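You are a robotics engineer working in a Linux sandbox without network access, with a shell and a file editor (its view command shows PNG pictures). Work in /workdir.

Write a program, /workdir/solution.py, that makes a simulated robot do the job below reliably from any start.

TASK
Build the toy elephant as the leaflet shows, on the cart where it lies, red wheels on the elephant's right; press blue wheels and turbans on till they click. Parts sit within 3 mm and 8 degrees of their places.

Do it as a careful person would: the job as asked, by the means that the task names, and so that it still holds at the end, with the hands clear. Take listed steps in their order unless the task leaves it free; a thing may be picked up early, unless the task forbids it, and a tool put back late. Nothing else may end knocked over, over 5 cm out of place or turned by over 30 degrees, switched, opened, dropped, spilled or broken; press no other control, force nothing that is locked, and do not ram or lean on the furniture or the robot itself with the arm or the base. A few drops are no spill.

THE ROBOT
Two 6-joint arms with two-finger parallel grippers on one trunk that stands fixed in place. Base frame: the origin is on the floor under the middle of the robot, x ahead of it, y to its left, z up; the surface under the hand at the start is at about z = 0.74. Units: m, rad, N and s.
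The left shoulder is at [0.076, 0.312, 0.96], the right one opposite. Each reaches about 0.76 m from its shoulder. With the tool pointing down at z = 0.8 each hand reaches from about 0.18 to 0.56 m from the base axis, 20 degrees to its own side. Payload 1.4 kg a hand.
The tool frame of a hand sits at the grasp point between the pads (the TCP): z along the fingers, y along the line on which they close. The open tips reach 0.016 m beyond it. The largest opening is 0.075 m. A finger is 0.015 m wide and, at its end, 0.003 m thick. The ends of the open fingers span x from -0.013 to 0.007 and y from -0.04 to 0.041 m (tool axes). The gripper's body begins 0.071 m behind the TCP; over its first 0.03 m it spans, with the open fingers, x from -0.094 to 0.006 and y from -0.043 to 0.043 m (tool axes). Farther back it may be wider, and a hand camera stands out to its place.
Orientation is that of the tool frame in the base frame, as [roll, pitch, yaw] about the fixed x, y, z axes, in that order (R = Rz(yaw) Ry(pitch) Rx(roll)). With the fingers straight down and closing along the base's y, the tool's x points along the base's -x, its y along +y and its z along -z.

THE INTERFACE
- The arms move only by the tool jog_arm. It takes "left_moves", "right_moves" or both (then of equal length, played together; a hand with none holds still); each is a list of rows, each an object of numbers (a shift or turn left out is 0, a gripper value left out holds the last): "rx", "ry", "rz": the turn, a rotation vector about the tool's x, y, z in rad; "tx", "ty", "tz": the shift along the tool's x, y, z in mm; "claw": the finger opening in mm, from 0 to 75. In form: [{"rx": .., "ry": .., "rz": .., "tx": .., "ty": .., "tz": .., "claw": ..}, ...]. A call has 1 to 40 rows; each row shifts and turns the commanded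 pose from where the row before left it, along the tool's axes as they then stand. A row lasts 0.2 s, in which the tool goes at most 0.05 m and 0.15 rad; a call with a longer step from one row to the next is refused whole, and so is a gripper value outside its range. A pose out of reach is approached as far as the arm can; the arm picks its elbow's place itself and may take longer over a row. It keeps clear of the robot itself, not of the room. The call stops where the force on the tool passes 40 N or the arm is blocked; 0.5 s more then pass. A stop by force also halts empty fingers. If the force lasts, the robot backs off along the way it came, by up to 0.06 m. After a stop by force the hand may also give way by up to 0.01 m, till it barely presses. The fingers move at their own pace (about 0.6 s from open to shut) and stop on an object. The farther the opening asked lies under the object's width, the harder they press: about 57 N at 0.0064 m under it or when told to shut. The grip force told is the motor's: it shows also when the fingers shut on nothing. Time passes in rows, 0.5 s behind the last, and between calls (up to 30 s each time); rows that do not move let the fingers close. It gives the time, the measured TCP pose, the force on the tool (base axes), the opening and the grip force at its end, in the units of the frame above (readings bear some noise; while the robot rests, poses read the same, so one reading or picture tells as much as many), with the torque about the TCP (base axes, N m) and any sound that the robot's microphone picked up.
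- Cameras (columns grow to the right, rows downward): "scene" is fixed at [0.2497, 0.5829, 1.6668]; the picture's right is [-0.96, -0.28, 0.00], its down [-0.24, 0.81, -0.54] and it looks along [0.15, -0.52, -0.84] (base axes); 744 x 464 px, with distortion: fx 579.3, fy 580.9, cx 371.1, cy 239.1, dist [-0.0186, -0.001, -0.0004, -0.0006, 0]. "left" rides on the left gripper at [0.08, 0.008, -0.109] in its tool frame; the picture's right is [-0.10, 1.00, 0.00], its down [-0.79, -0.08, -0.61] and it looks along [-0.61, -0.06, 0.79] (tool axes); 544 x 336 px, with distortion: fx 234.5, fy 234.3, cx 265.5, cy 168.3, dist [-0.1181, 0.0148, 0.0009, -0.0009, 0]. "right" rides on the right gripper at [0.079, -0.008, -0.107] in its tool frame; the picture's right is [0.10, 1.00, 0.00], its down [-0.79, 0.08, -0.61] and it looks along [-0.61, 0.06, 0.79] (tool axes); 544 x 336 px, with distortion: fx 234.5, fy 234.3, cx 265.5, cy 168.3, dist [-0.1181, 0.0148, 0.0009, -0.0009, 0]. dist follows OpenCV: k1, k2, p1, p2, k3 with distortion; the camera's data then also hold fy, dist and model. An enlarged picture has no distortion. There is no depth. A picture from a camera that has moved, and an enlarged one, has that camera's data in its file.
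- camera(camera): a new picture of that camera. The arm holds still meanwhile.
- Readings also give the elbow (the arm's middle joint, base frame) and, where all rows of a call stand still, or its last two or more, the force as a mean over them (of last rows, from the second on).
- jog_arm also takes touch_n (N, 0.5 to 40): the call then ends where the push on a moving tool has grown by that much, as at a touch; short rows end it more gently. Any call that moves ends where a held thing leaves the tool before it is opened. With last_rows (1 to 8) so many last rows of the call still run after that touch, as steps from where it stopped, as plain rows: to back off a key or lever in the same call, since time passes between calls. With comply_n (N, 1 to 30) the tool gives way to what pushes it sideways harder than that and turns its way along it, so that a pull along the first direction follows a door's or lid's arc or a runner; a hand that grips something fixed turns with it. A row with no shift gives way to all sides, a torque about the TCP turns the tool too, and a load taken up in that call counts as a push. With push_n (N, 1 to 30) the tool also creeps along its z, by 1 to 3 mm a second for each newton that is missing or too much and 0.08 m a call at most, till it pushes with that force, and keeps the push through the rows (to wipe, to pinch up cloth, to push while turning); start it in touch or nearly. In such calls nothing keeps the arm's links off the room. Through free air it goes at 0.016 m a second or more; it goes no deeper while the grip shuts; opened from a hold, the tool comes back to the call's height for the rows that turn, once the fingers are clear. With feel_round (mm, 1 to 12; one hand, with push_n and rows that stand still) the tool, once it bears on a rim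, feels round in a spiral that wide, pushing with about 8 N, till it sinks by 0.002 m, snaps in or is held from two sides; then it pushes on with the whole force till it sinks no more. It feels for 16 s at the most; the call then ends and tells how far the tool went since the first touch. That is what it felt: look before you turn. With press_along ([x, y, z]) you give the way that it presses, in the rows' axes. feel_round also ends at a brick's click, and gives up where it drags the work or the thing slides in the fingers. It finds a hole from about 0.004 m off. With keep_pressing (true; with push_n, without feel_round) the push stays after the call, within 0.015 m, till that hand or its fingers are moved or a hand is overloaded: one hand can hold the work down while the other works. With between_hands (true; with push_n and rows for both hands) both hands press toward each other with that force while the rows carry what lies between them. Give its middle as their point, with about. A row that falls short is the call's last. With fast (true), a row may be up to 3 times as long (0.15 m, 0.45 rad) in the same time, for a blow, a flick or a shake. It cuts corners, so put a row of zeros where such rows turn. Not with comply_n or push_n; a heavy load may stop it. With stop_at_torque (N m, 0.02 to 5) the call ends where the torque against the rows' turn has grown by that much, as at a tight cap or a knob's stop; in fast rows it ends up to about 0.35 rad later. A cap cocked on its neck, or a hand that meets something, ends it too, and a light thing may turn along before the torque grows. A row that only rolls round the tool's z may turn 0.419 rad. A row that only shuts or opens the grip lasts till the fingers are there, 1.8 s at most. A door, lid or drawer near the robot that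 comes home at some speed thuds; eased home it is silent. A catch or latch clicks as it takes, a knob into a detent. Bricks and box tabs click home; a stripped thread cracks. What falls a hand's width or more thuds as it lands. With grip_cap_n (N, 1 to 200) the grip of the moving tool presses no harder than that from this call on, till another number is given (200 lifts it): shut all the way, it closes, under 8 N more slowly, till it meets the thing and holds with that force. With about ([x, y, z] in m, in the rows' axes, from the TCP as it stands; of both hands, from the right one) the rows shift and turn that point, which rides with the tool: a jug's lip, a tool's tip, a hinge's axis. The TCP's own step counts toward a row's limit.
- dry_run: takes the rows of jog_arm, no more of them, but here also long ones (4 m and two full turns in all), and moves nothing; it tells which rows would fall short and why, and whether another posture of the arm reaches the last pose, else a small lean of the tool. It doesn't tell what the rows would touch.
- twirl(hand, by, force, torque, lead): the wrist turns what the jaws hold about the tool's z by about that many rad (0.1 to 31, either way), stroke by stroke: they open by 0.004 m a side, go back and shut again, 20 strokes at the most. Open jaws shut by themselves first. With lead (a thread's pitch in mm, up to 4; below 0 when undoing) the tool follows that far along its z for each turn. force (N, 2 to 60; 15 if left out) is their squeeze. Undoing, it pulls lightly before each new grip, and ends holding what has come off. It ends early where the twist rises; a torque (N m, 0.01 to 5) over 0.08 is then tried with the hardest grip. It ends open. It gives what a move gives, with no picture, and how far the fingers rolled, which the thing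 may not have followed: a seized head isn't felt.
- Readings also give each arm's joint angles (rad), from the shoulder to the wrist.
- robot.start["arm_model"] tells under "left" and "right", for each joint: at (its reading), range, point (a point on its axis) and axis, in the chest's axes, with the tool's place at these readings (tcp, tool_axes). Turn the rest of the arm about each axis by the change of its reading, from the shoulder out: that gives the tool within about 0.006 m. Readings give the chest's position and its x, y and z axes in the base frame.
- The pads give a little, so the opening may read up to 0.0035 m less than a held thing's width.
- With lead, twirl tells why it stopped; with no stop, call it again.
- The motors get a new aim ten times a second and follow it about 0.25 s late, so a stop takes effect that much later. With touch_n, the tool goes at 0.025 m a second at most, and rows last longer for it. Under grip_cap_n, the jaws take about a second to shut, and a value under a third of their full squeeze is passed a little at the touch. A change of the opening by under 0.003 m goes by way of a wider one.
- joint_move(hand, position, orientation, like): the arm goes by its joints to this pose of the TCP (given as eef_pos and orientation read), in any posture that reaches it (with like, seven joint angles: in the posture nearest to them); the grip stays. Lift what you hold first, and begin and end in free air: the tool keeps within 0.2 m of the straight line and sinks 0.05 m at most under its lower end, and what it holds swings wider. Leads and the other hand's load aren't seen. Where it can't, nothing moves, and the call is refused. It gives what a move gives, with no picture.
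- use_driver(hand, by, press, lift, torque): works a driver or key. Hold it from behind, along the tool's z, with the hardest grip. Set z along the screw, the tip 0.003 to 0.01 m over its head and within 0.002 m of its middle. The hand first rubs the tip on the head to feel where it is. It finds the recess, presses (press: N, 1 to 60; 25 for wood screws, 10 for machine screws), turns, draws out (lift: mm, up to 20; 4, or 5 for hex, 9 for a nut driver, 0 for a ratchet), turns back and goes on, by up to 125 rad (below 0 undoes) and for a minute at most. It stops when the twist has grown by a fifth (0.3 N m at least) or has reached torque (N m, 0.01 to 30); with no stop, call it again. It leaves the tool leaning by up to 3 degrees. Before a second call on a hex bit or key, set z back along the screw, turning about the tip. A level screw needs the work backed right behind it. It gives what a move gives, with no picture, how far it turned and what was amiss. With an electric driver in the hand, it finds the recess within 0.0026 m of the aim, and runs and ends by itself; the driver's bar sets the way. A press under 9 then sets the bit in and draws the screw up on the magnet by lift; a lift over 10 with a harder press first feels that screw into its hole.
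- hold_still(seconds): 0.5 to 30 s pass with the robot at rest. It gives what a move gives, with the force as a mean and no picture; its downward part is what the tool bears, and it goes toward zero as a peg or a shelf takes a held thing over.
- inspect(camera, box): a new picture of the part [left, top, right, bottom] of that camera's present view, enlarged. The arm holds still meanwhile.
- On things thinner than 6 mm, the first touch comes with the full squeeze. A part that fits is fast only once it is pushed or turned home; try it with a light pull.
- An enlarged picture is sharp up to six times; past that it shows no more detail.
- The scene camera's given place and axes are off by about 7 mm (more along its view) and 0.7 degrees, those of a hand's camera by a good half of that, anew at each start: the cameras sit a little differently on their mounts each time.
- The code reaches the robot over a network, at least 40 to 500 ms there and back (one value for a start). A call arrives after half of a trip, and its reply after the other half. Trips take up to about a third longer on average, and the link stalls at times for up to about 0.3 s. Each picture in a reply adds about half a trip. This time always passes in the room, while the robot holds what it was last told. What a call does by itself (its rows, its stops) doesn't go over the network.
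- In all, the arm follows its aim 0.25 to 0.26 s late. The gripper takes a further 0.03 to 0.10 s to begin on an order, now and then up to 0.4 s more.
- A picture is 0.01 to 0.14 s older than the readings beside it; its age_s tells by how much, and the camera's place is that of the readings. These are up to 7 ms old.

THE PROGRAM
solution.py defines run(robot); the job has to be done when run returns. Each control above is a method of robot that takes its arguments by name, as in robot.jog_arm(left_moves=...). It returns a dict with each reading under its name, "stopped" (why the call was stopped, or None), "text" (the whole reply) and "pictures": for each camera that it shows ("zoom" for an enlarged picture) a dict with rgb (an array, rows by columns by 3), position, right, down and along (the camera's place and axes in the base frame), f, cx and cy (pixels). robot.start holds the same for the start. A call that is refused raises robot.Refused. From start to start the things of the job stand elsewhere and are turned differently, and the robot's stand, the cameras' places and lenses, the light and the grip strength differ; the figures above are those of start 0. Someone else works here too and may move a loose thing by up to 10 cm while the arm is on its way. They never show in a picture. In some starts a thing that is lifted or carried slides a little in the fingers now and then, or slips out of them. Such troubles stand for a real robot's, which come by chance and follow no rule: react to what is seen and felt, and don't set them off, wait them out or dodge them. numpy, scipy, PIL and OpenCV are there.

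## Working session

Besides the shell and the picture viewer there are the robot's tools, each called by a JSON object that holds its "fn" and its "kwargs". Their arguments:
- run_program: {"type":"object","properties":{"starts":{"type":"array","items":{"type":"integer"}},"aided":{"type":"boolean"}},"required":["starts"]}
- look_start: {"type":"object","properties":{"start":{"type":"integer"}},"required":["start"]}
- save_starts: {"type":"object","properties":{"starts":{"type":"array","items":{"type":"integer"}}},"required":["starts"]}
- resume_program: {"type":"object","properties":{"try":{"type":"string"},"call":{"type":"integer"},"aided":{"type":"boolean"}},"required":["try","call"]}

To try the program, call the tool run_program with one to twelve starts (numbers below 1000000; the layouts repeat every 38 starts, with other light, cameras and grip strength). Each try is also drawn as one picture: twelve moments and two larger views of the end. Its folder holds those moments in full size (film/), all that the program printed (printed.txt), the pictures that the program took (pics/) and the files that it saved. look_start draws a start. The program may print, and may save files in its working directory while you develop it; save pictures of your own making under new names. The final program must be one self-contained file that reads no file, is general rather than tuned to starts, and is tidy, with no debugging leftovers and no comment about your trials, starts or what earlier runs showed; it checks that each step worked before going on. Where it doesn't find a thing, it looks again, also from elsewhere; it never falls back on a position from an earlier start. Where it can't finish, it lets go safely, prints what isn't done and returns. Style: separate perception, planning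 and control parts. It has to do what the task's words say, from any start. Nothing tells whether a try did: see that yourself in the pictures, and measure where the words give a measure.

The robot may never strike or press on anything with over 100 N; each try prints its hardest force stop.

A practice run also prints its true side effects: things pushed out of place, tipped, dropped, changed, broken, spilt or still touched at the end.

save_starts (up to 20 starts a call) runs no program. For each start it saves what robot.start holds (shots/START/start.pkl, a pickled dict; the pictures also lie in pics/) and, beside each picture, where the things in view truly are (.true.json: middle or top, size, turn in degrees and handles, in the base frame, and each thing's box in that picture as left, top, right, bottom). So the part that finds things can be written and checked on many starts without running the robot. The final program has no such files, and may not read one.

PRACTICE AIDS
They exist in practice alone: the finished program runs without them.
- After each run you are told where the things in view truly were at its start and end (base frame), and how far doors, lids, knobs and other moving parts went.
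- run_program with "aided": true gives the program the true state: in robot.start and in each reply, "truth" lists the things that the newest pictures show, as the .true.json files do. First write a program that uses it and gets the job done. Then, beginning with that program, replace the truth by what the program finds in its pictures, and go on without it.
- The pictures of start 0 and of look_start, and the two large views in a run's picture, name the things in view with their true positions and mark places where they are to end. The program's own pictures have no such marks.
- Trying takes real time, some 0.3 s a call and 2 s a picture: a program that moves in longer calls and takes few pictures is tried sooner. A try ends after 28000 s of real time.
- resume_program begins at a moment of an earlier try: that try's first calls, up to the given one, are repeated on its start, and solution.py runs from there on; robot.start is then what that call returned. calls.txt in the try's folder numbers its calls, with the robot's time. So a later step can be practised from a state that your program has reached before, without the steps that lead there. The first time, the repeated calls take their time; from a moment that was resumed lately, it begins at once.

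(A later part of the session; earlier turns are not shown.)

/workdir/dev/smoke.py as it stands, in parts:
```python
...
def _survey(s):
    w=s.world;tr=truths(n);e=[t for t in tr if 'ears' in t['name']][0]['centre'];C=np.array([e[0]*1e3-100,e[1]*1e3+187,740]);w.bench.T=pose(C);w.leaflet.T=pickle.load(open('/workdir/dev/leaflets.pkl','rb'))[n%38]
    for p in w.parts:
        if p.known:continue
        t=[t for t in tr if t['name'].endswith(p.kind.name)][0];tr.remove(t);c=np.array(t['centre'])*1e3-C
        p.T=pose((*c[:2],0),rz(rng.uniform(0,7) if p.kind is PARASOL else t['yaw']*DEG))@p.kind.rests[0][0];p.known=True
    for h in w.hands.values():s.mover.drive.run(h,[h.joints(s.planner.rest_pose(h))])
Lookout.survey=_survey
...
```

View /workdir/tmp/v1.png

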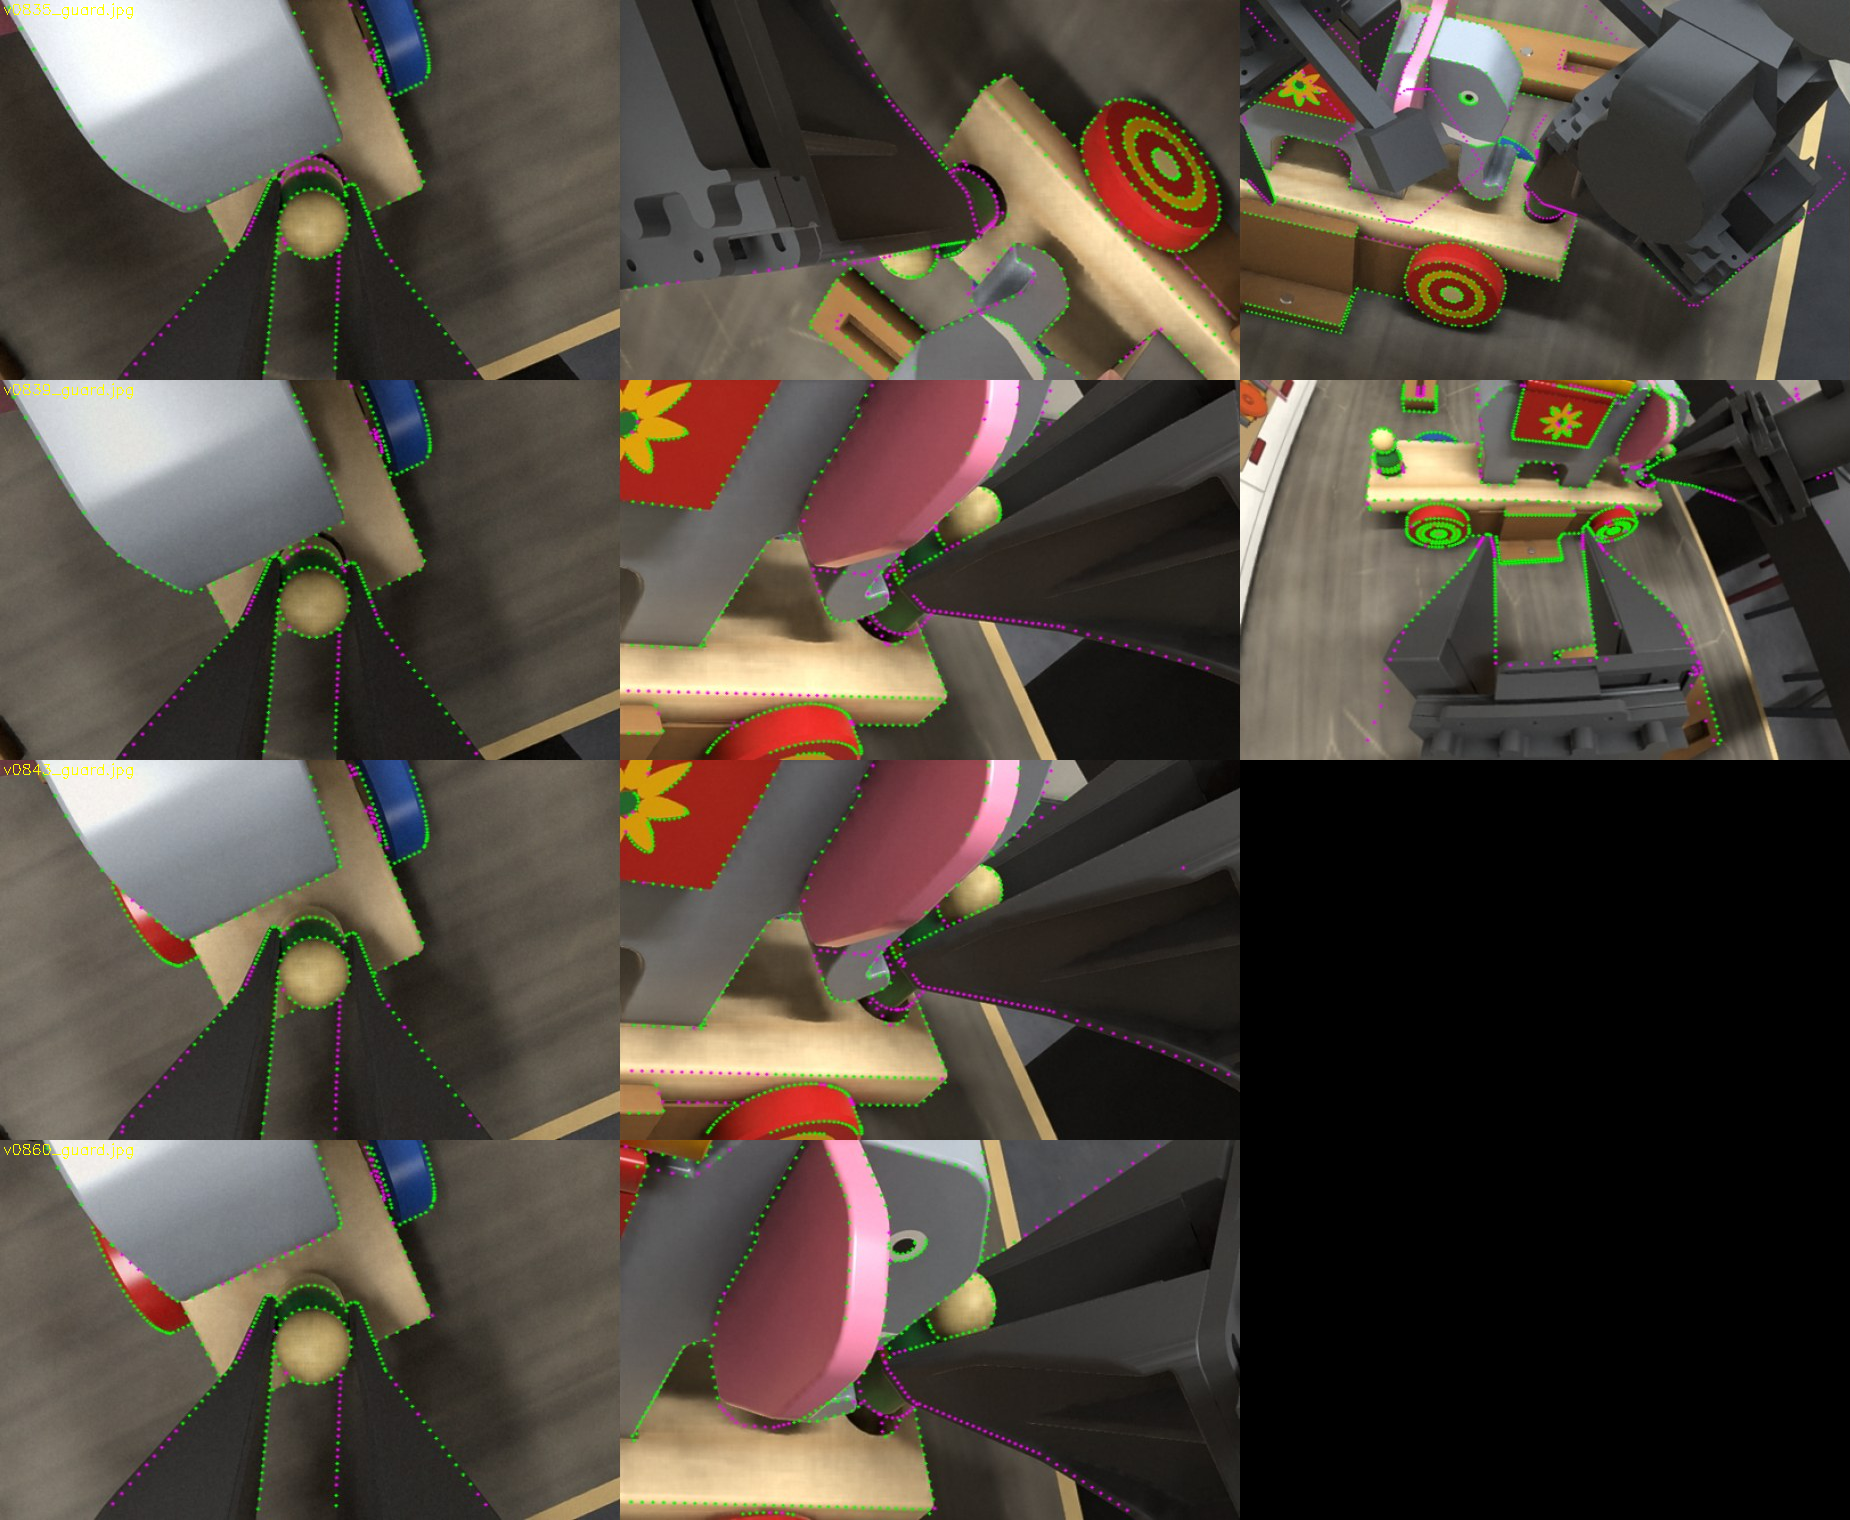

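View /workdir/tmp/v.png

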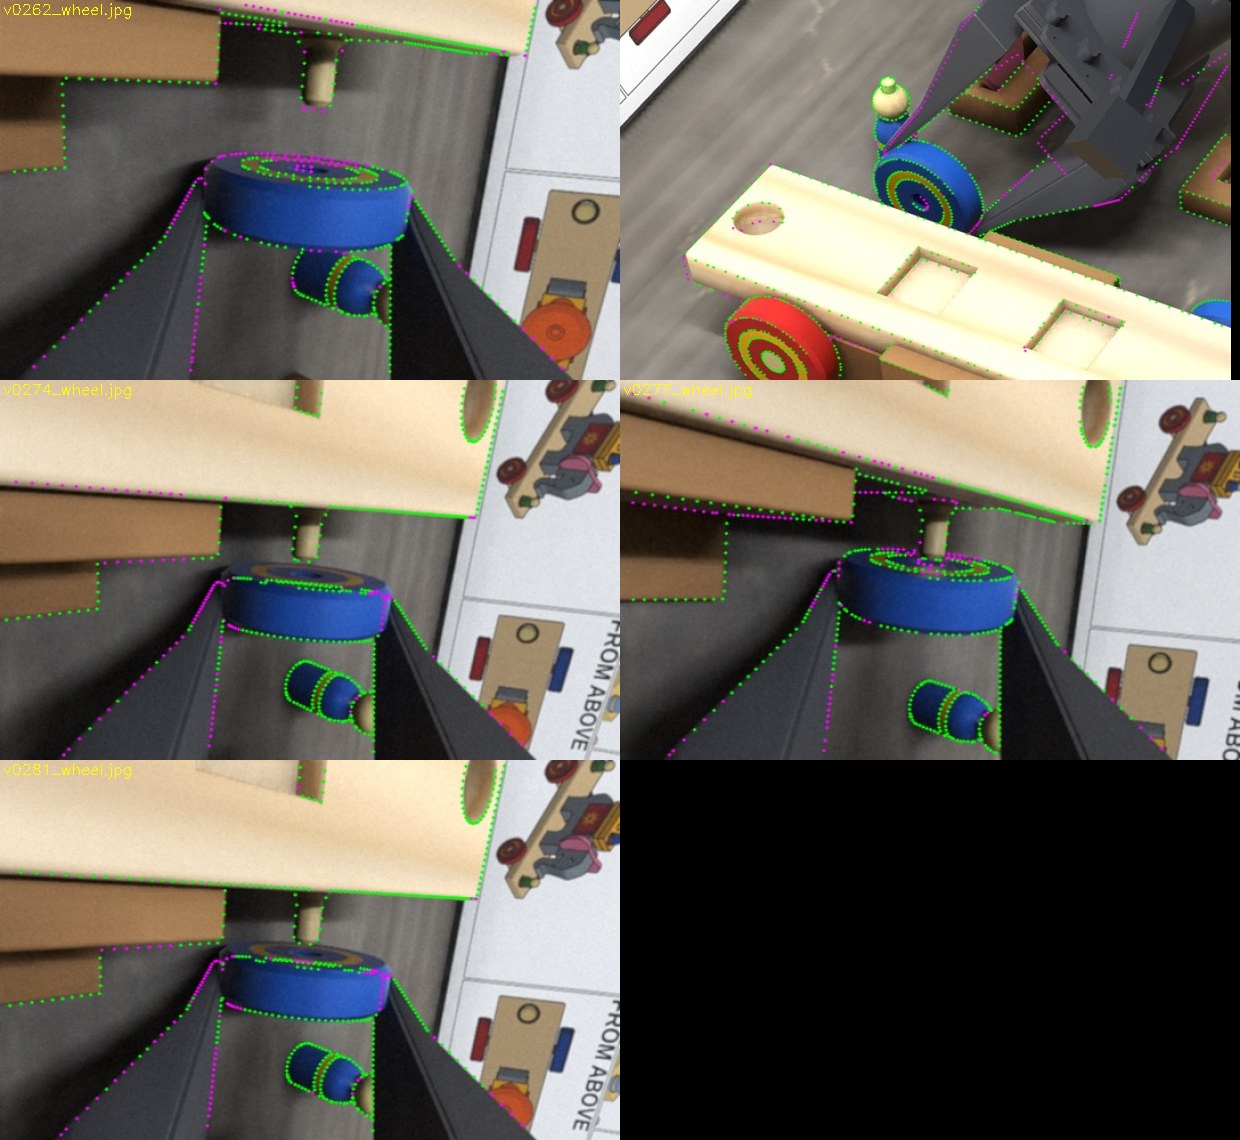

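```bash
cd /workdir; sed -i 's/s.mover.drive.run(h,\[h.joints(s.planner.rest_pose(h))\])/s.mover.drive.run(h,paced(h,h.joints(np.array([h.pose,s.planner.rest_pose(h)]))))/' dev/smoke.py; sed -n '/    def follow/,/    def find_bench/p' src/f_world.py | head -70; sed -n '/^class Fit/,$p' src/e_belief.py; sed -n '/^class Outline/,/^class [A-NP-Z]/p' src/d_vision.py; grep -n "^SEEN\|SURE\b.*=" src/*.py; cat dev/t43.py
```

```text
    def follow(self, part, pictures, strays, guesses=(), least=SEEN):
        """Refits a part, allowing it the least of these covariances that explains the pictures; is it there?

        Other guesses of its pose are tried first, and each picture that dissents gets its turn to lead the search.
        """
        if not pictures:
            return False
        family = self.family(part)

        def better(fit, rival):
            return rival if rival.accord(*family) > fit.accord(*family) + 0.02 else fit

        trials = [self.trial(part, pictures, GUESSED, T) for T in guesses if apart(T, part.T) > 2.5]
        best = reduce(better, trials + [self.trial(part, pictures, stray) for stray in strays])
        for outline in best.outlines(part):
            if outline.picture is not pictures[0] and outline.support < SEEN and len(outline.points) > 12:
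                reordered = sorted(pictures, key=lambda picture: picture is not outline.picture)
                best = better(best, self.trial(part, reordered, strays[-1]))
        if self.lies_loose(part):
            best = self.best_roll(part, pictures, best)
        if best.best_support(part) < least or best.refutes(part):
            return False
        self.belief.adopt(best)
        return True

    def best_roll(self, part, pictures, best):
        """The best fit of a part that might lie on another face; the usual one has the benefit of the doubt."""
        found = nudged(part.T, best.x[part.slots])
        for T in (found @ roll for roll in part.kind.rolls):
            rival = self.trial(part, pictures, ON_TABLE, T)
            more, lead = np.subtract(rival.tally(part), best.tally(part))
            if more > 0 and lead > (-0.1 if T[2, 2] > 0.9 else 0.13):
                best = rival
        return best

    def find_bench(self, picture):
class Fit:
    def __init__(self, x, P, views):
        self.x, self.P, self.views = x, P, views

    def outlines(self, *frames):
        return [o for frame, o, _ in self.views if frame in frames]

    def count(self, *frames):
        return sum(len(o.points) for o in self.outlines(*frames))

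    def tally(self, frame):
        """The number and the share of the frame's edge points that the pictures bear out, faint or clear."""
        borne_out = sum(o.weights.sum() for o in self.outlines(frame))
        return borne_out, borne_out / max(self.count(frame), 1)

    def support(self, *frames):
        """The share of these frames' predicted edges that the pictures bear out."""
        return sum(o.support * len(o.points) for o in self.outlines(*frames)) / max(self.count(*frames), 1)

    def accord(self, *frames):
        """Like the support, but each picture has its say, and one that dissents weighs heavily."""
        says = [(len(o.points) / (len(o.points) + 30), o.support) for o in self.outlines(*frames)]
        return sum(say * np.sqrt(support) for say, support in says) / max(sum(say for say, _ in says), 0.01)

    def refutes(self, frame):
        return self.count(frame) > 40 and self.support(frame) < 0.25

    def best_support(self, frame):
        """The support in the one picture that bears the frame out best."""
        return max((o.support / (1 + 5 / len(o.points)) for o in self.outlines(frame)), default=0)
class Outline:
    """Points on the edges of one shape, as predicted for one picture, and the picture's edges near them."""

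    MODEL_ERROR = np.r_[[0.12] * 3, [0.0015] * 3] ** 2

    def __init__(self, picture, eye, T, points, across, due):
        self.picture, self.eye, self.T, self.points, self.due = picture, eye, T, points, due
        seen = apply(inv(eye), points)
        self.pixels = picture.project(seen)
        rates = np.stack([picture.project(seen + 0.01 * axis) - self.pixels for axis in eye[:3, :3]], -1) / 0.01
        along = unit(np.einsum("nij,nj->ni", rates, np.cross(across, points - eye[:3, 3])))
        normal = along[:, ::-1] * [1, -1]
        self.normal = normal * np.sign(np.einsum("ni,nij,nj->n", normal, rates, across))[:, None]
        slope = np.einsum("ni,nij->nj", self.normal, rates)
        self.jacobian = np.hstack([slope, np.cross(points - T[:3, 3], slope)])
        self.scale = float(np.median(np.linalg.norm(slope, axis=1)))
        self.noise = np.hypot(0.35, 0.14 * self.scale)
        contrast = dot(due[0, :, 0] - due[1, :, 0], due[0, :, 0] - due[1, :, 0])
        self.clarity, self.weights, self.support = contrast / (contrast + 3), np.zeros(len(points)), 0.0

    def doubt(self, covariance):
        """How many pixels the edges may be off, given the covariance of the shape's pose."""
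        return float(np.sqrt(max(np.percentile(dot(self.jacobian @ covariance, self.jacobian), 90), 0)))

    def rate(self, steps, pivot, reach, most=90):
        """How well the picture fits after each of these nudges about `pivot`, to within `reach` pixels."""
        i = np.linspace(0, len(self.points) - 1, min(len(self.points), most)).astype(int)
        R = Rotation.from_rotvec(steps[:, 3:]).as_matrix().transpose(0, 2, 1) @ self.eye[:3, :3]
        seen = (self.points[i] - pivot) @ R + ((steps[:, :3] + pivot - self.eye[:3, 3]) @ self.eye[:3, :3])[:, None]
        pixels, side = self.picture.project(seen), self.normal[i] * reach
        tones = self.picture.toned(0.4 * reach)
        return likeness(lookup(tones, pixels - side), lookup(tones, pixels + side), *self.due[:, i]).mean(1)

    def search(self, reach):
        """Finds the likeliest edges within `reach` pixels across each predicted one."""
        offsets = np.arange(-int(reach) - 3, int(reach) + 4)
        lines = self.pixels[:, None] + offsets[:, None] * self.normal[:, None]
        along = self.normal[:, None, ::-1] * [1, -1]
        profile = sum(lookup(self.picture.rgb, lines + k * along) for k in (-1, 0, 1)) / 3
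        tones = tone(profile)
        score = likeness(tones[:, :-4], tones[:, 4:], *self.due[:, :, None])
        slope = profile[:, 2:] - profile[:, :-2]
        way = unit(profile[:, 4:] - profile[:, :-4])
        before, here, after = dot(slope[:, :-2], way), dot(slope[:, 1:-1], way), dot(slope[:, 2:], way)
        score = score * ((here > before) & (here >= after))
        score *= np.sqrt(np.clip(here / (np.max(here * (score > 0.5 * score.max(1)[:, None]), 1)[:, None] + 1e-6), 0, 1))
        place = offsets[2:-2] + np.clip(0.5 * (after - before) / np.maximum(2 * here - before - after, 1e-6), -0.5, 0.5)
        best = np.argsort(-score, axis=1)[:, :3]
        self.scores, self.offsets = np.take_along_axis(score, best, 1), np.take_along_axis(place, best, 1)

    def evidence(self, step, width):
        """Information matrix and gradient for the shape's pose, after it has been nudged by `step`."""
        miss = self.offsets - (self.jacobian @ step)[:, None]
        width = max(width, 1.8 * self.noise)
        fit = self.scores ** 2 * np.exp(-0.5 * (miss / width) ** 2)
        weight = fit / (fit.sum(1)[:, None] + 0.06)
        self.weights = weight.sum(1)
        self.misses = (weight * miss).sum(1) / (self.weights + 1e-9)
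        self.support = float(np.average(self.weights, weights=self.clarity))
        glare = np.tanh(self.due[0, :, 0, 3] - self.due[1, :, 0, 3])
        J = np.c_[self.jacobian, glare]
        weighted = J.T * self.weights / (1.1 * width) ** 2
        H, b = weighted @ J, weighted @ self.misses
        share = H[:6, 6] / (H[6, 6] + 1 / 0.3 ** 2)
        H, b = H[:6, :6] - np.outer(share, H[6, :6]), b[:6] - share * b[6]
        soften = np.linalg.inv(np.eye(6) + H * self.MODEL_ERROR)
        return soften @ H, soften @ b


def best_nudge(outlines, pivot, covariance, tries=400):
    """A coarse search for the common nudge about `pivot` that lays these outlines on their pictures."""
    random = np.random.default_rng(0)
    weights = np.sqrt([len(o.points) for o in outlines])
    middle, most = np.zeros(6), max(20, 200 // len(outlines))
    for _ in range(6):
        steps = np.vstack([middle, random.multivariate_normal(middle, 1.5 * covariance, tries, check_valid="ignore")])
        score = 0
        for o, weight in zip(outlines, weights / weights.sum()):
            lever = carry(o.T[:3, 3] - pivot)
            reach = np.clip(0.5 * o.doubt(lever @ covariance @ lever.T), 1.5, max(2.5, 4 * o.scale))
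            score = score + weight * o.rate(steps, pivot, reach, most)
        elite = steps[np.argsort(-score)[:tries // 20]]
        middle = elite[:4].mean(0)
        covariance = 0.7 * (elite - middle).T @ (elite - middle) / len(elite) + 0.1 * covariance
    return elite[0], float(score.max())


def carry(lever):
    """Turns a nudge about one point into the same nudge about a point `lever` away."""
    M = np.eye(6)
    M[:3, 3:] = [[0, lever[2], -lever[1]], [-lever[2], 0, lever[0]], [lever[1], -lever[0], 0]]
    return M
src/f_world.py:7:FAINT, SEEN, SURE = 0.3, 0.48, 0.66
from snap import *
np.set_printoptions(precision=1,suppress=True,linewidth=200)
F=[];_f=World.fit
def f2(s,*a):F.append(_f(s,*a));return F[-1]
World.fit=f2
_TN={'axle':'axle','wheel':'blue wheel','elephant':'wooden elephant'}
def err(p,truth):
    c=[np.array(t['centre'])*1e3 for t in truth if 'centre' in t and t['name'].endswith(_TN.get(p.kind.name,p.kind.name))]
    return min((p.centre-x for x in c),key=norm) if c else ''
ims=[];R={}
for a in sys.argv[1:]:
    run,c,*g=a.split(":");r=R[run]=R.get(run) or Replay(run)
    G=[r.at(int(k))[0].T for k in g];p,pics,st=r.at(int(c));F.clear();ok=r.w.follow(p,pics,st,G)
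    print(a,p.kind.name,ok,' / '.join(' '.join(f'{o.picture.mount.name[0]}{o.support:.2f}x{len(o.points)}' for o in f.outlines(p))+f' ={f.accord(*r.w.family(p)):.2f}' for f in F),err(p,r.d['truth']),'cart',err(r.w.cart,r.d['truth']),p.T[:3,3])
    ims+=sheet(r.w,pics[:2],None,2,False)
grid(ims[:8],2,372,600)
```

```bash
cd /workdir; timeout 500 python dev/smoke.py 9 2>&1 | tail -4; cat tmp/a.txt; grep -n "160" src/*.py; sed -n '/    def outline/,/^class /p' src/d_vision.py; sed -n '/    def trial/,/    def follow/p' src/f_world.py
```

```text
[898] ## The elephant is built.
124s
4 [1946] [533. 130.] 103s clear-tur:l2.1(-10,-10)>[5s] clear-ele:l3.5(40,40)> clear-gua:l0.4(20,20)>[10s] sad:l6.0(50,50)> rid:l6.4(50,50)>[11s]
14 [1760] [533.  80.] 55s clear-gua:r1.3(40,40)> par:r7.1(32,29)>
17 [2093] [533.  80.] 72s clear-sea:l0.4(10,10)> clear-sad:l1.4(30,30)> clear-tur:r1.2(0,0)>[5s] clear-rid:r0.4(30,30)>[6s] par:r10.3(56,49)>
1 [1796] [483. 130.] 67s rid:l8.3(50,50)>[6s] par:r7.4(28,21)>
7 [1700] [483. -20.] 65s clear-tur:r2.2(25,25)> ele:l7.0(40,40)>
3 [1718] [433.  80.] 59s clear-sad:l0.3(10,10)> ele:l3.3(20,20)> par:r7.2(-1,-1)>
src/b_solids.py:8:    "table": (110, 105, 96), "pine": (250, 220, 175), "beech": (250, 220, 160), "brown": (160, 115, 70),
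src/c_shapes.py:131:TRUNK = [Hull(box_corners((-90, -450, 790), (168, 450, 858))), rod((-40, 0, 850), (-40, 0, 1600), 55),
src/d_vision.py:144:    def outlines(self, wanted, most=160):
    def outlines(self, wanted, most=160):
        """The visible edges of the shapes with these indices: {index: Outline}."""
        picture, origin, to_camera = self.picture, self.eye[:3, 3], inv(self.eye)
        if picture.gain is None:
            self.expose()
        points, ways, owners = [], [], []
        for k, (owner, solid, T) in enumerate(self.solids):
            if owner in wanted:
                centre = apply(to_camera @ self.placed[owner][1], solid.centre)
                pixel = max(norm(centre), 80) / picture.focal[0]
                if self.cone[k] > 0.8 and not picture.contains(picture.project(centre), -2.5 * solid.radius / pixel):
                    continue
                p, w = solid.edges((origin - T[:3, 3]) @ T[:3, :3], max(3 * pixel, min(solid.radius / 14, 9 * pixel)))
                points.append(apply(T, p))
                ways.append(w @ T[:3, :3].T)
                owners.append(np.full(len(p), owner))
        if not points:
            return {}
        points, ways, owners = np.vstack(points), np.vstack(ways), np.concatenate(owners)
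        across = np.cross(unit(points - origin), ways)
        keep = picture.contains(picture.project(apply(to_camera, points)), 4) & (dot(across, across) > 0.06)
        points, across, owners = points[keep], unit(across[keep]), owners[keep]

        def beside(offset):
            met, colour = self.cast(unit(np.vstack([points - offset * across, points + offset * across]) - origin))
            return met.reshape(2, -1), shades(np.minimum(colour * picture.gain, 255)).reshape(2, -1, 2, 4)

        met, close = beside(0.02)
        contrast = np.linalg.norm(close[0, :, 0] - close[1, :, 0], axis=1)
        swap = met[0] != owners
        across[swap] *= -1
        close[:, swap] = close[::-1, swap]
        keep = (contrast > 0.45) & (met == owners).any(0)
        points, across, owners, close, contrast = points[keep], across[keep], owners[keep], close[:, keep], contrast[keep]
        _, far = beside(1.7 * np.linalg.norm(points - origin, axis=1)[:, None] / picture.focal[0])
        clean = np.linalg.norm((far - close)[:, :, 0], axis=2).max(0) < 0.5 * contrast
        found = {}
        for owner in wanted:
            i = np.flatnonzero(clean & (owners == owner))
            if len(i) >= 6:
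                i = i[np.linspace(0, len(i) - 1, min(len(i), most)).astype(int)]
                found[owner] = Outline(picture, self.eye, self.placed[owner][1], points[i], across[i], far[:, i])
        return found


class Outline:
    def trial(self, part, pictures, stray, guess=None):
        """A fit that allows the part this much more covariance, around a guessed pose if one is given."""
        prior, T = self.belief.P.copy(), part.T
        part.loosen(stray)
        part.T = T if guess is None else guess
        fit = self.fit(pictures, self.family(part))
        fit.x[part.slots] = gap(nudged(part.T, fit.x[part.slots]), T)
        self.belief.P, part.T = prior, T
        return fit

    def follow(self, part, pictures, strays, guesses=(), least=SEEN):
```

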